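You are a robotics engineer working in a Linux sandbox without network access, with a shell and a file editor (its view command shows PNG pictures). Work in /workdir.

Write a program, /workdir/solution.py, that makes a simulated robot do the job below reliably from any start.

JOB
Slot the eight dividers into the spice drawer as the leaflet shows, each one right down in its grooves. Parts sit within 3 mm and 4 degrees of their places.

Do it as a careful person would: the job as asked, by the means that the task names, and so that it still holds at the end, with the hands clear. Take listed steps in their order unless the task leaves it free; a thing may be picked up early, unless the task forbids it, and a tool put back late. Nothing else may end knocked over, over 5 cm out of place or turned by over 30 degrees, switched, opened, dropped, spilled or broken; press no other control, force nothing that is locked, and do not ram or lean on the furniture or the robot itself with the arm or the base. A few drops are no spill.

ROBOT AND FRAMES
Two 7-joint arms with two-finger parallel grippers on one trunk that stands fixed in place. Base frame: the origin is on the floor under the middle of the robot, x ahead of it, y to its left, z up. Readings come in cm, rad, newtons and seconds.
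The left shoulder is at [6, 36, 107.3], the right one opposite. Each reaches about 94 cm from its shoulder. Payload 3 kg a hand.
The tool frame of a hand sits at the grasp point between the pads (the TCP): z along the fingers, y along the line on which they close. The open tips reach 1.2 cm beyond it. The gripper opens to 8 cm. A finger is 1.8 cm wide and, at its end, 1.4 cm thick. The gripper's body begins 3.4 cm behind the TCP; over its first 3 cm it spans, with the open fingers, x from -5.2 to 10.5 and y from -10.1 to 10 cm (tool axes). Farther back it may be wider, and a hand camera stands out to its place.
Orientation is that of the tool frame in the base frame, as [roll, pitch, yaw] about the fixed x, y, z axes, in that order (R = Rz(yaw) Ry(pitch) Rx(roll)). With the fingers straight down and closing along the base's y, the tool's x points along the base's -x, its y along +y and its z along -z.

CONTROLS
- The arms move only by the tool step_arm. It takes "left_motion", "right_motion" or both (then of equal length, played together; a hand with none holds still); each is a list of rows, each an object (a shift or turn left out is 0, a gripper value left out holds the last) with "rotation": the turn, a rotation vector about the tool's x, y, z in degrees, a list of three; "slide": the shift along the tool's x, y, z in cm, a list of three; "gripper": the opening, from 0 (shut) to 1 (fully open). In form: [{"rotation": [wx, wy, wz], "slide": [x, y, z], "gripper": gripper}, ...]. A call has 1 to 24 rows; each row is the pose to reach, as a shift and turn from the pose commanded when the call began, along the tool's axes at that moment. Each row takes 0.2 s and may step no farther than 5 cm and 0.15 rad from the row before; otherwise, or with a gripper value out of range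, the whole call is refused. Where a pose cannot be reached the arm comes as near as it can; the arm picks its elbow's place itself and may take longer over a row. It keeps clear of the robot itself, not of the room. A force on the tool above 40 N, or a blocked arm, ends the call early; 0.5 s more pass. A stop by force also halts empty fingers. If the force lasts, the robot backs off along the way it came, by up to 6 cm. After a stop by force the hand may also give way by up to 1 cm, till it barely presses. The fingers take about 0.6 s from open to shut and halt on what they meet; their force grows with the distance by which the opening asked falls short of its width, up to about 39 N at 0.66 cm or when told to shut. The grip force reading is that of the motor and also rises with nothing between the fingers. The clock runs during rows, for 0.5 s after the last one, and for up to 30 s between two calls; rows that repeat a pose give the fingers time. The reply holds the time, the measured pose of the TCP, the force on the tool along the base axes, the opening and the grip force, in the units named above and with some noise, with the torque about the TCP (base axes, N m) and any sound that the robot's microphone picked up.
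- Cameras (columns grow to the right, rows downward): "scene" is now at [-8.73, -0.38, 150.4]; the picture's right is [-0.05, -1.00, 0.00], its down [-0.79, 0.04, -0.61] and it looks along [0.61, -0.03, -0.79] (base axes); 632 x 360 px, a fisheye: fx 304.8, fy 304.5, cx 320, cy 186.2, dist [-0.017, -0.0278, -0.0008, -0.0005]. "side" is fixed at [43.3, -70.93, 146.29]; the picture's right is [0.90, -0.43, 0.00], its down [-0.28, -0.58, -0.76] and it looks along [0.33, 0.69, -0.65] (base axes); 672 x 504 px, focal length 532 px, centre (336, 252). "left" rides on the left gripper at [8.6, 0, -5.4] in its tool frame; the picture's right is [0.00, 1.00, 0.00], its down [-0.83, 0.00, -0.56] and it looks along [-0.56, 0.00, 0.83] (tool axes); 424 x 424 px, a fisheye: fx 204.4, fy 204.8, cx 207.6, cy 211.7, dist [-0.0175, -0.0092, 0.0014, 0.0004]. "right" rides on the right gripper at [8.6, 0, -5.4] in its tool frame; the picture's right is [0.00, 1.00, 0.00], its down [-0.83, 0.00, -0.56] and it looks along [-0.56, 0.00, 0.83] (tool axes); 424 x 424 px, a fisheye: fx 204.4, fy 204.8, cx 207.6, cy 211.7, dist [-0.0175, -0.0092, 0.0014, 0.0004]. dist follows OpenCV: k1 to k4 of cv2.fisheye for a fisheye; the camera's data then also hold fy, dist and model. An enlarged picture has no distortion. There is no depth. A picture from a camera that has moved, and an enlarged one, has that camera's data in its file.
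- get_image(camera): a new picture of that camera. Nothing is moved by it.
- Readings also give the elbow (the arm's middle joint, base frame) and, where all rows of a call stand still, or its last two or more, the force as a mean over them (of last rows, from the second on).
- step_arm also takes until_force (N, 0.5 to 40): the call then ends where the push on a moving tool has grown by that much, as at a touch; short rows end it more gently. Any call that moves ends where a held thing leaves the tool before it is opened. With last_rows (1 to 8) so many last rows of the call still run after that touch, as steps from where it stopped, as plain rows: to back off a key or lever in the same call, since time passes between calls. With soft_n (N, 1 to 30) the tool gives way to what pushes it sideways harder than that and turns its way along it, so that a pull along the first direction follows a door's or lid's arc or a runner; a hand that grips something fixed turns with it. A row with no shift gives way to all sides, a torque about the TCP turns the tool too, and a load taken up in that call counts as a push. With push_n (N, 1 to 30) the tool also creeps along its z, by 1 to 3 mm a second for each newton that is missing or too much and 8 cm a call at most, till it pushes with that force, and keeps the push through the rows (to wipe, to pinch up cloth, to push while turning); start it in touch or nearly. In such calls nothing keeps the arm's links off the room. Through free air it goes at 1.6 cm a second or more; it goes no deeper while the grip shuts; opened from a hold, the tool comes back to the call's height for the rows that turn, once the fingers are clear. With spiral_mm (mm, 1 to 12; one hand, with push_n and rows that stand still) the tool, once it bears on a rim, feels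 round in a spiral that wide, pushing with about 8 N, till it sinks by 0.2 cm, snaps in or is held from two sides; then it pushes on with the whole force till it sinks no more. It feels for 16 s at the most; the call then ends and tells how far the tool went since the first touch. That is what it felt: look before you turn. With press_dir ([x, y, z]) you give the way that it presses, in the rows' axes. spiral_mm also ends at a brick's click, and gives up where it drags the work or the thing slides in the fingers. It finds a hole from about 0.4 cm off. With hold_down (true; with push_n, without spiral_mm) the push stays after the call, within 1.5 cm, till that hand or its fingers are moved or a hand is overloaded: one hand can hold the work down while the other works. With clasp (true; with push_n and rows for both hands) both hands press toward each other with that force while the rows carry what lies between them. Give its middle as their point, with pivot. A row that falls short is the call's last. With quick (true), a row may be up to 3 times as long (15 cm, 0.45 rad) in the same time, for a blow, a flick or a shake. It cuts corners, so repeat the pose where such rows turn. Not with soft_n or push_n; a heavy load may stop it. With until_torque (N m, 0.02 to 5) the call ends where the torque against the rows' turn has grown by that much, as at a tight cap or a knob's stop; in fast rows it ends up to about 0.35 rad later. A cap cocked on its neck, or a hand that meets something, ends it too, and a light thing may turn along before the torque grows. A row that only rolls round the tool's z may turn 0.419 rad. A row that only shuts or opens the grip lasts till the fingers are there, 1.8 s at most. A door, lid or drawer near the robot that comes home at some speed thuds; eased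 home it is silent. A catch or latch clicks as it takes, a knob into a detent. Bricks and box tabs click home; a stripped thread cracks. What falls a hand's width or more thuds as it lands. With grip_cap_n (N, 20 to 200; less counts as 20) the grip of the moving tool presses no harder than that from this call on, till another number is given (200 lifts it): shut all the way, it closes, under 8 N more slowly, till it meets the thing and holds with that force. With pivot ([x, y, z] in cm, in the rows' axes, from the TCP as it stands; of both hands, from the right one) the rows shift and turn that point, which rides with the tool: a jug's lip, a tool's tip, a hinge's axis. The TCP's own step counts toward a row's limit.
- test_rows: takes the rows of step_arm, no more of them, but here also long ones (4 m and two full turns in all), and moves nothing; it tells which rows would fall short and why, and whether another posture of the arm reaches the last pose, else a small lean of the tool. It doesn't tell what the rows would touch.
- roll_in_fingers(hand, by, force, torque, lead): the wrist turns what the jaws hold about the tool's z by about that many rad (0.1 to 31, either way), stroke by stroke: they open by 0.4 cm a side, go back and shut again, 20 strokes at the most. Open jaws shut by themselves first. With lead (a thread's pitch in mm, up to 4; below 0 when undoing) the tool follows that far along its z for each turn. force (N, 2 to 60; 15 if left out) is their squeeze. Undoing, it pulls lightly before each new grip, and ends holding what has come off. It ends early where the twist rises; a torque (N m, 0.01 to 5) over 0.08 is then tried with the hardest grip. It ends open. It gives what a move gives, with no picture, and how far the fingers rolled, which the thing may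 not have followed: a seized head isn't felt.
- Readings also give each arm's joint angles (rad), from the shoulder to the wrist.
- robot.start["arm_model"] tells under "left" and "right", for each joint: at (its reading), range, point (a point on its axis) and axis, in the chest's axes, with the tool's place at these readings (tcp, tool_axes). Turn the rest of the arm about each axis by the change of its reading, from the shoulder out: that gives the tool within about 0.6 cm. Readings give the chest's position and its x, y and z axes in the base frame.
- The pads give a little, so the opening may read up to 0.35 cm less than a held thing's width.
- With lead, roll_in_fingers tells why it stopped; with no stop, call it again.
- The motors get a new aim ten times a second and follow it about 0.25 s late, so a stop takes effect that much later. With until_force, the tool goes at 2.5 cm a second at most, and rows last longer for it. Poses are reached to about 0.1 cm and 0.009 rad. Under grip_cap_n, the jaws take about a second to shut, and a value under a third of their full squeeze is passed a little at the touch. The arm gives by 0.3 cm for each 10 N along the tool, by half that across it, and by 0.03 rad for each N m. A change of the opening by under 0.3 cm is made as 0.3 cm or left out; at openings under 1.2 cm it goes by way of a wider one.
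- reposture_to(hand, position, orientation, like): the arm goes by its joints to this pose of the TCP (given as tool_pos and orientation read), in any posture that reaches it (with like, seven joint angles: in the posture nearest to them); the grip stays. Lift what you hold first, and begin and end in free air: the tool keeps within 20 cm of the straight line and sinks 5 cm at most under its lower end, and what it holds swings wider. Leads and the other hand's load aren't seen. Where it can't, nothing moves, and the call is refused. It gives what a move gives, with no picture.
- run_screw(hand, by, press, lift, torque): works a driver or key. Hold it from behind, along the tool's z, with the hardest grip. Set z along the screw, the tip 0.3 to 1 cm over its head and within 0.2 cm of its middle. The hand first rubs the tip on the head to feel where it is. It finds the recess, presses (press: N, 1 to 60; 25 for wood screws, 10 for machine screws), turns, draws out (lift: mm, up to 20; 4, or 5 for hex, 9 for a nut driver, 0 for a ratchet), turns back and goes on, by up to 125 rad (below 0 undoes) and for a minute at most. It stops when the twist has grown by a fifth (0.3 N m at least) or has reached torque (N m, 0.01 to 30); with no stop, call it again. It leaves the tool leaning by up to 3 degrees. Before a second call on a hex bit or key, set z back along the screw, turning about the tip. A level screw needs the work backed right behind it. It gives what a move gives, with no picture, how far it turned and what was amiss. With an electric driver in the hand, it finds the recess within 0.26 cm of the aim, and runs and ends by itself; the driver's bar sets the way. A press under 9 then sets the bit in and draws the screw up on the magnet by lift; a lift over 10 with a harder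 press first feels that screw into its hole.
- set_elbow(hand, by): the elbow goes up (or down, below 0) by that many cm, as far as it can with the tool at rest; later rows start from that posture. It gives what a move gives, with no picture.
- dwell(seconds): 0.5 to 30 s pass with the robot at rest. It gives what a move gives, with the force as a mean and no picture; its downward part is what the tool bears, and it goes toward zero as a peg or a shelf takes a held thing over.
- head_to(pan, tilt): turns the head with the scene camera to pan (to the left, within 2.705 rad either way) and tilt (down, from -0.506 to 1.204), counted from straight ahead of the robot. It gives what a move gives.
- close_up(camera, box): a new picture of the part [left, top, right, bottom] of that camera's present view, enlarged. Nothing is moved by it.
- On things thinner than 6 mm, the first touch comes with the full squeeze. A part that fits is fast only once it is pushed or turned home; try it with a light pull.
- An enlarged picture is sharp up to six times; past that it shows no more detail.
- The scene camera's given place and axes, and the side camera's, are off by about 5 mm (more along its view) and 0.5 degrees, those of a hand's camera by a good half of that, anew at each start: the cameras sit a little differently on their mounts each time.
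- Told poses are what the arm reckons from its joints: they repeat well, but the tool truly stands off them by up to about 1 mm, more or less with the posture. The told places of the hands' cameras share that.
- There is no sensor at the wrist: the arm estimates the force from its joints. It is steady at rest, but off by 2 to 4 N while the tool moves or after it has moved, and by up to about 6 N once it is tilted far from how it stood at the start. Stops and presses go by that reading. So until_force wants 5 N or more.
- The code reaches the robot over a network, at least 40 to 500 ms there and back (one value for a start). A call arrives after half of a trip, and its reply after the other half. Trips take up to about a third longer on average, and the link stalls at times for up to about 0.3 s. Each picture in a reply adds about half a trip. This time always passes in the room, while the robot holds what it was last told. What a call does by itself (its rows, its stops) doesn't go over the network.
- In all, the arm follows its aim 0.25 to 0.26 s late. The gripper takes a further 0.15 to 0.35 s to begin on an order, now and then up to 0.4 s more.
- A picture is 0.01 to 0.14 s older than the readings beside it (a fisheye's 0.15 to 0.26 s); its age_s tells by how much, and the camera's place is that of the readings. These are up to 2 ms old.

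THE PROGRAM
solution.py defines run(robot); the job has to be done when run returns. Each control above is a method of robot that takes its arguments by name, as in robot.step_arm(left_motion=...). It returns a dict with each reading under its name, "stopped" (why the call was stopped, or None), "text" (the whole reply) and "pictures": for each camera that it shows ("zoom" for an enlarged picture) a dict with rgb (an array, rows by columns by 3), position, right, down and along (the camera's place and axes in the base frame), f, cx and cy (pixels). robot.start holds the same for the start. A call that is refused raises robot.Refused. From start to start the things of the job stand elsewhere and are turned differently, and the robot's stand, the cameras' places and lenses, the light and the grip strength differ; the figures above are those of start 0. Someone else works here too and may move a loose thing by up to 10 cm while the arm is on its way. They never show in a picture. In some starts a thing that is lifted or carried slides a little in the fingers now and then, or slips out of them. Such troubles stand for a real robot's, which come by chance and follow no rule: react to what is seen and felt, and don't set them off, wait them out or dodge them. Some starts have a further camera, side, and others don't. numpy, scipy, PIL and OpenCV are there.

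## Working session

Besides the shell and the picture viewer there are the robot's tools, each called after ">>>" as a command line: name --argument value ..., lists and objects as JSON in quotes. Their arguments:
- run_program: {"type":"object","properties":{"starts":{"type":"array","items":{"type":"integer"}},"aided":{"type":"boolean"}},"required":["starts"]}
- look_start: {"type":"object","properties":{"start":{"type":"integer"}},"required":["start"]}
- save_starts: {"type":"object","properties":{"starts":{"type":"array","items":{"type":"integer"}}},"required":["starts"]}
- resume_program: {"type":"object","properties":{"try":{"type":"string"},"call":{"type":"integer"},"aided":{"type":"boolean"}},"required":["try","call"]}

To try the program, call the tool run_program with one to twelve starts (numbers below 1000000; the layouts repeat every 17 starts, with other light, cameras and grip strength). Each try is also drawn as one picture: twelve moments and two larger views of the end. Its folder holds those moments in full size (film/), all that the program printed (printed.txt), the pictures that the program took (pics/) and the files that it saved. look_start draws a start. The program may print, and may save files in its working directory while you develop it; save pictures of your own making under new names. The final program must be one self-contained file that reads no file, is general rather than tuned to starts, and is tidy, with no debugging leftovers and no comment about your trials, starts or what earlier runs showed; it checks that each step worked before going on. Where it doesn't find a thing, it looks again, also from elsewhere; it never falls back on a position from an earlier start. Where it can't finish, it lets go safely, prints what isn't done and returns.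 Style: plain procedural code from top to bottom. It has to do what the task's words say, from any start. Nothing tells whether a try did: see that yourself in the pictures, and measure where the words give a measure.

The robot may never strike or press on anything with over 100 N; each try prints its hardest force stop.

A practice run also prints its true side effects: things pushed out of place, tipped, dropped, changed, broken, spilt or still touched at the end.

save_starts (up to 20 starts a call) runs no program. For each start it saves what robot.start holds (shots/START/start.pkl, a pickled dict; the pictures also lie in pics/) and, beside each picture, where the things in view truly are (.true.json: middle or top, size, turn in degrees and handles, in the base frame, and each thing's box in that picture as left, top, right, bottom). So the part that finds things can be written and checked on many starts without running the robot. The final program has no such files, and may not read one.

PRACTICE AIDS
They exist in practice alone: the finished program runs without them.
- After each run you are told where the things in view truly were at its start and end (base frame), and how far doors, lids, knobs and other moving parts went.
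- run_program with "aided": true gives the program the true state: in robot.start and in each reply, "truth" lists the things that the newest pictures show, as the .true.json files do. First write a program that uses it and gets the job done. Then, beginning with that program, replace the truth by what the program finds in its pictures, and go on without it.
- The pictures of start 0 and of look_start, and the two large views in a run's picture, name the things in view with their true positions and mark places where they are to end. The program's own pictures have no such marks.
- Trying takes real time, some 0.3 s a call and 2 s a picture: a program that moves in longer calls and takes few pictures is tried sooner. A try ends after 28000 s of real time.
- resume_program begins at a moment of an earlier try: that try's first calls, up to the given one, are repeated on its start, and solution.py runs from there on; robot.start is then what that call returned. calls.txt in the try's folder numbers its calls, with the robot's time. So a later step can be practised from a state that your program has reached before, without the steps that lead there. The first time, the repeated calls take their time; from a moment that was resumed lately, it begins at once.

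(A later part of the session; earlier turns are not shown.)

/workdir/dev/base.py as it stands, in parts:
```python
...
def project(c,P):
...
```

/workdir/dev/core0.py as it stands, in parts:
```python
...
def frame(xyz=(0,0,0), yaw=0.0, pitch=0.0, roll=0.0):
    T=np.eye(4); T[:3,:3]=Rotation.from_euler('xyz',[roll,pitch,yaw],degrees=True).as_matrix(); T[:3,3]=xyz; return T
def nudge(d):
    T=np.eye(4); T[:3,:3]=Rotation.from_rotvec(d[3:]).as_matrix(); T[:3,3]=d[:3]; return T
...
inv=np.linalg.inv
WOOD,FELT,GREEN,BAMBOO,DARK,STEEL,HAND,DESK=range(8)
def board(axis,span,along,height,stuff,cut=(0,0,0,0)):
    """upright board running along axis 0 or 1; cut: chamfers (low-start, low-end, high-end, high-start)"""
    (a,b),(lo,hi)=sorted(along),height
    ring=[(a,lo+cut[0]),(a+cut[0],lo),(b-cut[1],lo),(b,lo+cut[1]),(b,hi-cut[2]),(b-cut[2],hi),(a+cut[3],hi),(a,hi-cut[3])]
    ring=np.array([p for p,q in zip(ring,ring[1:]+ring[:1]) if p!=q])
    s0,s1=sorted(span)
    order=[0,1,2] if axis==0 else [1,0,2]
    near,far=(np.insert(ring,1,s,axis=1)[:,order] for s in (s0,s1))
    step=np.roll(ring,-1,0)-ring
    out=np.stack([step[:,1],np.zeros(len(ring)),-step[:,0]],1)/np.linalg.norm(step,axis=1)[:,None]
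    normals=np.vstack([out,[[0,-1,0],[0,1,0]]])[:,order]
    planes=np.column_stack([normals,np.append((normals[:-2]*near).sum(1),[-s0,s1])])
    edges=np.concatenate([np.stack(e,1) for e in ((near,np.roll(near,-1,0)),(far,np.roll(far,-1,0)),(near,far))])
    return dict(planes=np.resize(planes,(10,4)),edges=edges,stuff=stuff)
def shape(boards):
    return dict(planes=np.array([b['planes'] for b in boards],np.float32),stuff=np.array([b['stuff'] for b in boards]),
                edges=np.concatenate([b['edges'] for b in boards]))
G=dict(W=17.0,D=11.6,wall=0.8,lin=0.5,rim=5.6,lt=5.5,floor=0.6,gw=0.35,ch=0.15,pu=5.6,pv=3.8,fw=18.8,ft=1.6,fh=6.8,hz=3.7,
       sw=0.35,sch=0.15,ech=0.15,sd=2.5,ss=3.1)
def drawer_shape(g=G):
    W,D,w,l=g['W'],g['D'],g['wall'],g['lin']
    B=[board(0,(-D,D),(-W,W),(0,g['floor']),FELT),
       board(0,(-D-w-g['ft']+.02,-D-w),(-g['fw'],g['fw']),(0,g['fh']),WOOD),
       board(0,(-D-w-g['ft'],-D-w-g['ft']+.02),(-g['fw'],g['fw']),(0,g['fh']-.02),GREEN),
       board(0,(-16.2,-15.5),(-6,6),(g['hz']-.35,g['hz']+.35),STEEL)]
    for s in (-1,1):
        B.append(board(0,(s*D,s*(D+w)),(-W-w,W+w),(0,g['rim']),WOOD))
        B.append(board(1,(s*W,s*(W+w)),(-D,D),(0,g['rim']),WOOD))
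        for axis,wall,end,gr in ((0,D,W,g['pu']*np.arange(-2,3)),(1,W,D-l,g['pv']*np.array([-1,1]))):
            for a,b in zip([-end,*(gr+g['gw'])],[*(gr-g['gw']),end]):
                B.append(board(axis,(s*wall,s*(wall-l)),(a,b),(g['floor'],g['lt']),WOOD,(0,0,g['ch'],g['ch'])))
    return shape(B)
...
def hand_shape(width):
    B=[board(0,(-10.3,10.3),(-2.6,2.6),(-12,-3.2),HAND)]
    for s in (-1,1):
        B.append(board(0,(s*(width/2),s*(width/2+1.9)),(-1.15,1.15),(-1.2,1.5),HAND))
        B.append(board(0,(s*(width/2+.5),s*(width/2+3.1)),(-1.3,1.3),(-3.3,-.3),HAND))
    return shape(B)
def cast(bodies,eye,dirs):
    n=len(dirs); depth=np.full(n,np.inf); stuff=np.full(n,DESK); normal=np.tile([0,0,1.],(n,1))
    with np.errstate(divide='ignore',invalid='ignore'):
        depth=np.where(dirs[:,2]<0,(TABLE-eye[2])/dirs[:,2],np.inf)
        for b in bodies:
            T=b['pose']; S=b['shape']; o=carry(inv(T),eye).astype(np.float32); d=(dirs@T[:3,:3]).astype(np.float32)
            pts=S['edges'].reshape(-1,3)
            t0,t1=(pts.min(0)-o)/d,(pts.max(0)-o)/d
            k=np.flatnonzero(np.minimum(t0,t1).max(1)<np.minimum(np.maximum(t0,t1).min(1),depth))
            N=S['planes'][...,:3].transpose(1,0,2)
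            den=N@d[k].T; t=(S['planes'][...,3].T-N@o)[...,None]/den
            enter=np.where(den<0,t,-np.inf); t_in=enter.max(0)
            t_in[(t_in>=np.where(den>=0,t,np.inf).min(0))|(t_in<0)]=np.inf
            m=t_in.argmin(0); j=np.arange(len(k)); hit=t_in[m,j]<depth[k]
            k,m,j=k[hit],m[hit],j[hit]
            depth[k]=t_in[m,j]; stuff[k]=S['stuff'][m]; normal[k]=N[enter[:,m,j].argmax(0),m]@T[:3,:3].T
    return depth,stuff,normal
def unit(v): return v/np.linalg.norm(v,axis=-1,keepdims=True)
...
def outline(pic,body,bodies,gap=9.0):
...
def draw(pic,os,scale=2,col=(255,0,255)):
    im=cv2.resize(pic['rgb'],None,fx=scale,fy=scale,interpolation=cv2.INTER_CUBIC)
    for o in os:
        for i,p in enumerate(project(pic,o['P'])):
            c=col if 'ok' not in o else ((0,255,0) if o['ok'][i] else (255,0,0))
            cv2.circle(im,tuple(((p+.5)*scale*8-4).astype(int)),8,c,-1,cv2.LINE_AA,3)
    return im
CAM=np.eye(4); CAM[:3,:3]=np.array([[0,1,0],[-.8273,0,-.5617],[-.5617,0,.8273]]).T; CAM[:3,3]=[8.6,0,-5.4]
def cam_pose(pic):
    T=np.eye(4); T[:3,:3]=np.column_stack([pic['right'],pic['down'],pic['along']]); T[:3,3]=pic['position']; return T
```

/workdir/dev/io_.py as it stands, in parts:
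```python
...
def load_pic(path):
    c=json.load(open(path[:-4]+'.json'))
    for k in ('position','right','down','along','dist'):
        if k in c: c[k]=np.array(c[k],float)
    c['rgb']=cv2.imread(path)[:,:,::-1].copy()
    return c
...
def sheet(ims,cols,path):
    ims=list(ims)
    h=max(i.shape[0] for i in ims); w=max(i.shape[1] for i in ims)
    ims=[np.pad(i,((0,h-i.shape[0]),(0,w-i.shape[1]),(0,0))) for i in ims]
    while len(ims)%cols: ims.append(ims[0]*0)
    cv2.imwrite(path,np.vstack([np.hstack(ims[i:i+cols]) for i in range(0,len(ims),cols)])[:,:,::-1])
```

View /workdir/view/a.png

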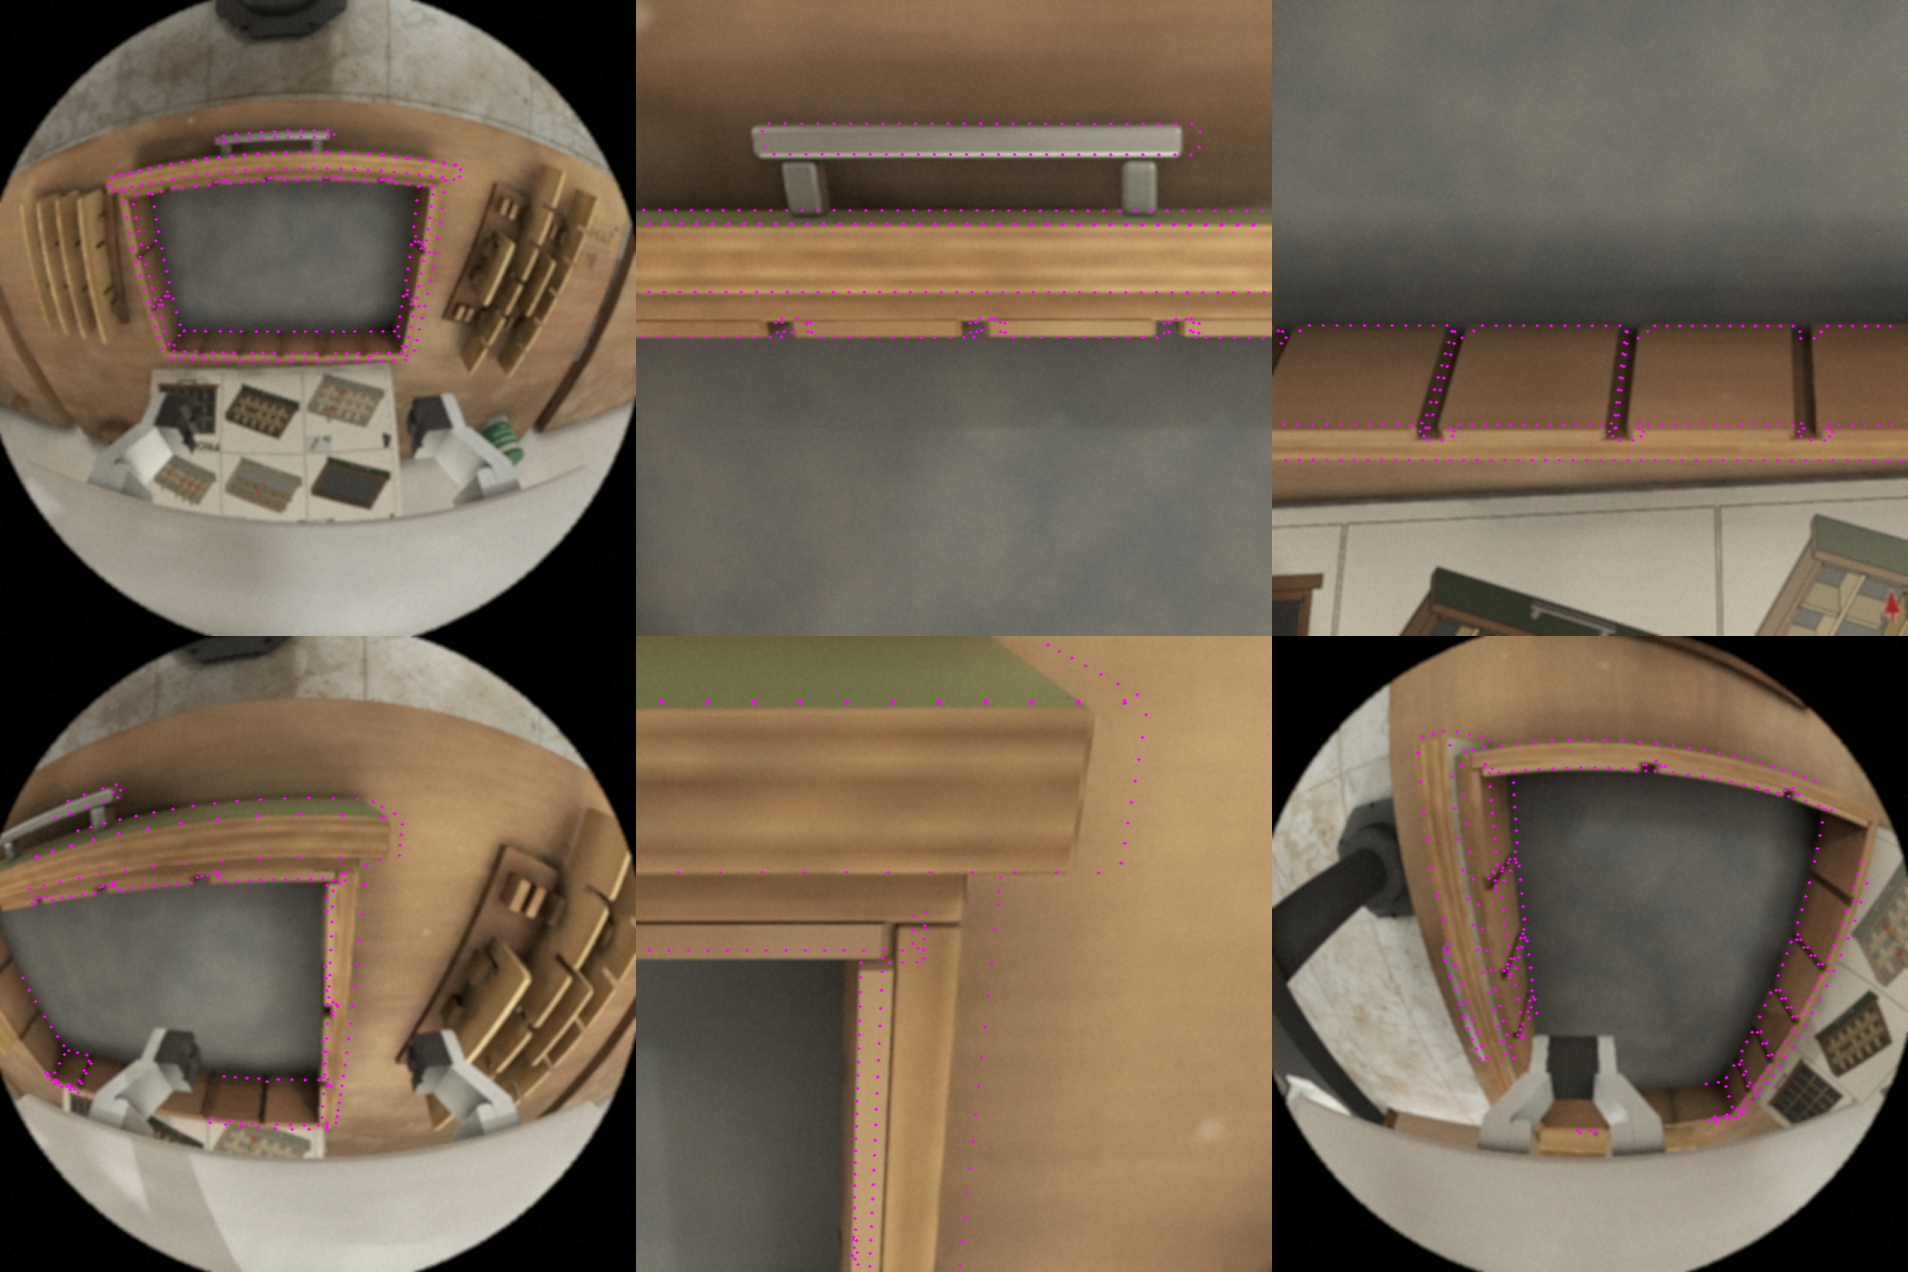

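```bash
cd /workdir; python3 - <<'EOF'
s=open('dev/core0.py').read()
s=s.replace("WOOD,FELT,GREEN,BAMBOO,DARK,STEEL,HAND,DESK=range(8)","""WOOD,FELT,GREEN,BAMBOO,DARK,STEEL,HAND,DESK,SHADE=range(9)
# tone of upright and of level faces
TONE=np.array([[[4.42,.79,.03],[4.88,.65,.07]],[[4.3,.03,.03]]*2,[[4.4,.44,.3]]*2,[[4.58,.78,.14],[5.1,.57,.125]],
               [[3.9,.6,-.02],[4.3,.56,-.02]],[[4.9,.1,.03]]*2,[[5,0,0]]*2,[[4.75,.65,.04]]*2,[[3.7,.7,.02]]*2])
SPREAD=np.array([.3,.12,.04])""")
s=s.replace("def board(axis,span,along,height,stuff,cut=(0,0,0,0)):","def board(axis,span,along,height,stuff,cut=(0,0,0,0),ends=None):")
s=s.replace("    return dict(planes=np.resize(planes,(10,4)),edges=edges,stuff=stuff)","    stuff=np.where(abs(normals[:,axis])>.9,stuff if ends is None else ends,stuff)\n    return dict(planes=np.resize(planes,(10,4)),edges=edges,stuff=np.resize(stuff,10))")
s=s.replace("(0,0,g['ch'],g['ch'])))","(0,0,g['ch'],g['ch']),SHADE))")
s=s.replace("            for a,b in zip([-end,","            B.append(board(axis,(s*wall,s*(wall-.004)),(-end+1,end-1),(g['floor'],g['lt']-.2),SHADE))\n            for a,b in zip([-end,")
s=s.replace("(-6,6),(g['hz']","(-g['hw'],g['hw']),(g['hz']").replace("hz=3.7,","hz=3.7,hw=5.95,")
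s=s.replace("depth[k]=t_in[m,j]; stuff[k]=S['stuff'][m]; normal[k]=N[enter[:,m,j].argmax(0),m]@T[:3,:3].T","f=enter[:,m,j].argmax(0); depth[k]=t_in[m,j]; stuff[k]=S['stuff'][m,f]; normal[k]=N[f,m]@T[:3,:3].T")
s+='''
def contrast(o):
    t=TONE[o['s'],(o['up']>.5).astype(int)]
    return t[:,1]-t[:,0]
def strips(pic,o,reach):
    s=np.arange(-reach,reach+.1,.5)
    uv=project(pic,o['P']); du=project(pic,o['P']+o['m']*o['px'][:,None])-uv; dv=unit(project(pic,o['P']+o['t']*.01)-uv)
    du=du-dv*(du*dv).sum(1,keepdims=True)
    img=pic.setdefault('fl',pic['rgb'].astype(np.float32)); prof=0
    for a in (-2,-1,0,1,2):
        q=((uv+a*dv)[:,None]+s[None,:,None]*du[:,None]).astype(np.float32)
        prof=prof+cv2.remap(img,q[...,0],q[...,1],cv2.INTER_LINEAR,borderMode=cv2.BORDER_REPLICATE)/5
    slope=gaussian_filter1d(prof,1.6,axis=1,order=1,mode='nearest')*2
    rel=slope/(gaussian_filter1d(prof,2,axis=1,mode='nearest')+8)
    g=rel@np.array([[1/3,1,-.5],[1/3,0,1],[1/3,-1,-.5]])/SPREAD
    want=contrast(o)/SPREAD; size=np.linalg.norm(want,axis=1)
    agree=(g*want[:,None]).sum(2)/(size[:,None]+1e-6)
    return s,np.linalg.norm(slope,axis=2),agree,size
def measure(pic,o,reach):
    s,mag,agree,size=strips(pic,o,reach+2)
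    peak=(mag>=np.roll(mag,1,1))&(mag>np.roll(mag,-1,1))&(abs(s)<=reach)
    fits=np.where(size[:,None]>1.2,agree>.02,True)
    sc=np.where(peak&fits,np.minimum(mag,25)*np.exp(-(s/reach)**2*1.5),0)
    j=sc.argmax(1).clip(1,len(s)-2); i=np.arange(len(j))
    a,b,c=mag[i,j-1],mag[i,j],mag[i,j+1]
    o['off']=(s[j]+.25*(a-c)/np.minimum(a-2*b+c,-1e-6))*o['px']
    o['w']=np.where((sc[i,j]>0)&(b>2.5),np.minimum(b/12,1)*np.clip(size,.5,1),0)
    return o
def lever(o,T):
    R=T[:3,:3]; return np.hstack([o['m']@R,np.cross(o['P']-T[:3,3],o['m'])@R])
'''
open('dev/core0.py','w').write(s)
EOF
cat > dev/t2.py <<'EOF'
import sys,time; sys.path.insert(0,'dev')
from core0 import *; from io_ import *
fs=sorted(glob.glob('runs/006_start3/pics/*.png'))[4:]
cs=[load_pic(f) for f in fs][:14]
widths=[8]*12+[0,0]
tools=[cam_pose(c)@inv(CAM) for c in cs]
grp=[0]*8+[1]*4+[2]*2
g=dict(G); names=['wall','lin','rim','lt','floor','gw','ch','pu','pv','ft','hz','hw','W','D']
g0=dict(G)
pose=frame([77.0,6.2,74],-90); mount=nudge(np.array([0,.3,0,0,0,0])); jit=np.zeros((3,6))
md=np.array([0,.3,0,0,0,0.])
for it in range(16):
    D=dict(shape=drawer_shape(g),pose=pose); A=[];b=[];os=[]
    dE=[(drawer_shape(dict(g,**{n:g[n]+1e-3}))['edges']-D['shape']['edges'])/1e-3 for n in names]
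    for c,T,w,k in zip(cs,tools,widths,grp):
        C=T@nudge(jit[k])@CAM@nudge(md*0); C=T@nudge(jit[k])@nudge(md)@CAM
        c.update(position=C[:3,3],right=C[:3,0],down=C[:3,1],along=C[:3,2])
        H=dict(shape=hand_shape(w),pose=T)
        o=outline(c,D,[D,H],6)
        reach=max(2.5,(.25 if it<3 else .12 if it<7 else .05)/np.median(o['px']))
        o=measure(c,o,round(reach))
        Jg=np.stack([((d[o['e'],0]*(1-o['fr'][:,None])+d[o['e'],1]*o['fr'][:,None])@pose[:3,:3].T*o['m']).sum(1) for d in dE],1)
        Jj=np.zeros((len(Jg),18)); Jj[:,6*k:6*k+6]=-lever(o,T)
        sig=np.hypot(.5*o['px'],.008)
        A.append(np.hstack([lever(o,pose)[:,[0,1,5]],-lever(o,T),Jj,Jg])*(np.sqrt(o['w'])/sig)[:,None]); b.append(o['off']*np.sqrt(o['w'])/sig); os.append(o)
    A=np.vstack(A); b=np.concatenate(b)
    ps=np.concatenate([[10]*3,[.3]*3,[.006]*3,([.05]*3+[.0015]*3)*3,[.3]*len(names)])/4
    cur=np.concatenate([[0]*3,md,jit.ravel(),[g[n]-g0[n] for n in names]])
    x=np.zeros(A.shape[1])
    for r in range(8):
        w=1/(1+((b-A@x)/(6 if it<3 else 3 if it<7 else 1.5))**2)
        x=np.linalg.solve((A*w[:,None]).T@A+np.diag(1/ps**2),(A*w[:,None]).T@b-cur/ps**2)
    pose=pose@nudge(np.array([x[0],x[1],0,0,0,x[2]])); md=md+x[3:9]; jit+=x[9:27].reshape(3,6)
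    if it>=2:
        for n,v in zip(names,x[27:]): g[n]+=v
print(np.median(abs(b-A@x)),pose[:3,3],md.round(4),jit.round(4)); print({n:round(g[n],3) for n in names})
for o in os: o['ok']=(o['w']>0)&(abs(o['off']/o['px'])<1)
sheet([draw(cs[i],[os[i]],1.3) for i in (3,6,9,10,11,12)],3,'view/a.png')
EOF
python3 dev/t2.py
```

```text
0.5549322774893057 [77.04695873  6.24741126 74.        ] [ 0.2054  0.3076 -0.2397 -0.     -0.0077 -0.0029] [[ 0.0212 -0.0259 -0.0042  0.0002  0.0003  0.0009]
 [-0.0141  0.0273  0.0464  0.0002 -0.0002 -0.0002]
 [-0.0014  0.0071 -0.0488 -0.0004 -0.0005 -0.001 ]]
{'wall': np.float64(0.858), 'lin': np.float64(0.404), 'rim': np.float64(5.265), 'lt': np.float64(5.913), 'floor': np.float64(0.74), 'gw': np.float64(0.333), 'ch': np.float64(0.15), 'pu': np.float64(5.611), 'pv': np.float64(3.803), 'ft': np.float64(1.575), 'hz': np.float64(3.723), 'hw': np.float64(5.931), 'W': np.float64(17.039), 'D': np.float64(11.602)}
```

View /workdir/view/a.png

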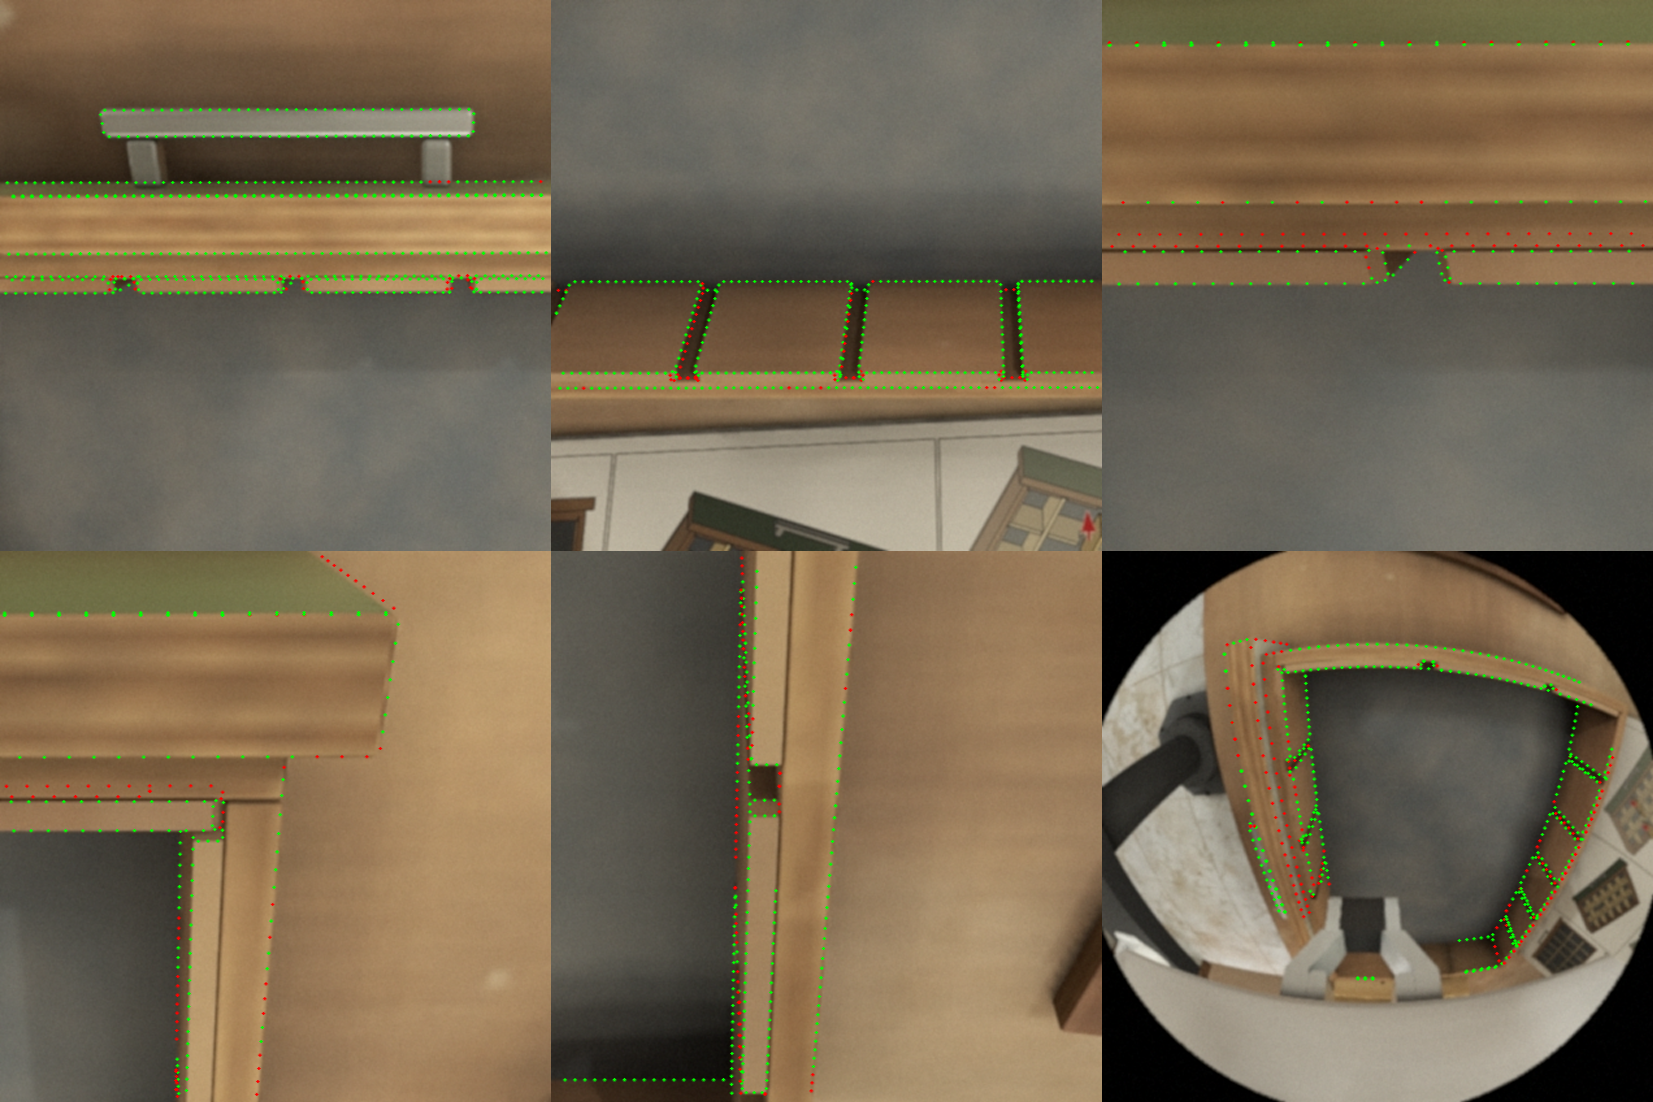

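```bash
cd /workdir; sed -i "s/g\['lt'\]/g['rim']/g; s/lin=0.5,rim=5.6,lt=5.5,floor=0.6,gw=0.35/lin=0.4,rim=5.9,floor=0.8,gw=0.335/" dev/core0.py; sed -i "s/'rim','lt',/'rim','fh',/" dev/t2.py; python3 dev/t2.py; sed -i "s/'rim','fh',/'rim',/; s/,'W','D'\]/]/" dev/t2.py; python3 dev/t2.py
```

```text
0.49600064161523016 [77.05447953  6.27374393 74.        ] [ 2.199e-01  3.285e-01 -2.052e-01 -1.000e-04 -8.400e-03 -3.000e-03] [[ 0.0223 -0.0262 -0.0121  0.      0.      0.001 ]
 [-0.0147  0.0279  0.0226  0.0004 -0.0002  0.    ]
 [-0.0015  0.0074 -0.0162 -0.0004 -0.0003 -0.0012]]
{'wall': np.float64(0.749), 'lin': np.float64(0.435), 'rim': np.float64(5.89), 'fh': np.float64(6.606), 'floor': np.float64(0.724), 'gw': np.float64(0.332), 'ch': np.float64(0.15), 'pu': np.float64(5.611), 'pv': np.float64(3.802), 'ft': np.float64(1.632), 'hz': np.float64(3.661), 'hw': np.float64(5.937), 'W': np.float64(17.063), 'D': np.float64(11.645)}
0.5187493574805966 [77.05197187  6.29325537 74.        ] [ 2.144e-01  3.273e-01 -3.488e-01 -2.000e-04 -8.500e-03 -3.400e-03] [[ 0.0246 -0.0221 -0.0056 -0.0001 -0.0001  0.0009]
 [-0.0171  0.0239  0.0199  0.0005 -0.0003  0.    ]
 [-0.0016  0.0074 -0.0241 -0.0004 -0.0002 -0.0012]]
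{'wall': np.float64(0.789), 'lin': np.float64(0.396), 'rim': np.float64(6.057), 'floor': np.float64(0.893), 'gw': np.float64(0.332), 'ch': np.float64(0.148), 'pu': np.float64(5.606), 'pv': np.float64(3.799), 'ft': np.float64(1.626), 'hz': np.float64(3.728), 'hw': np.float64(5.959)}
```

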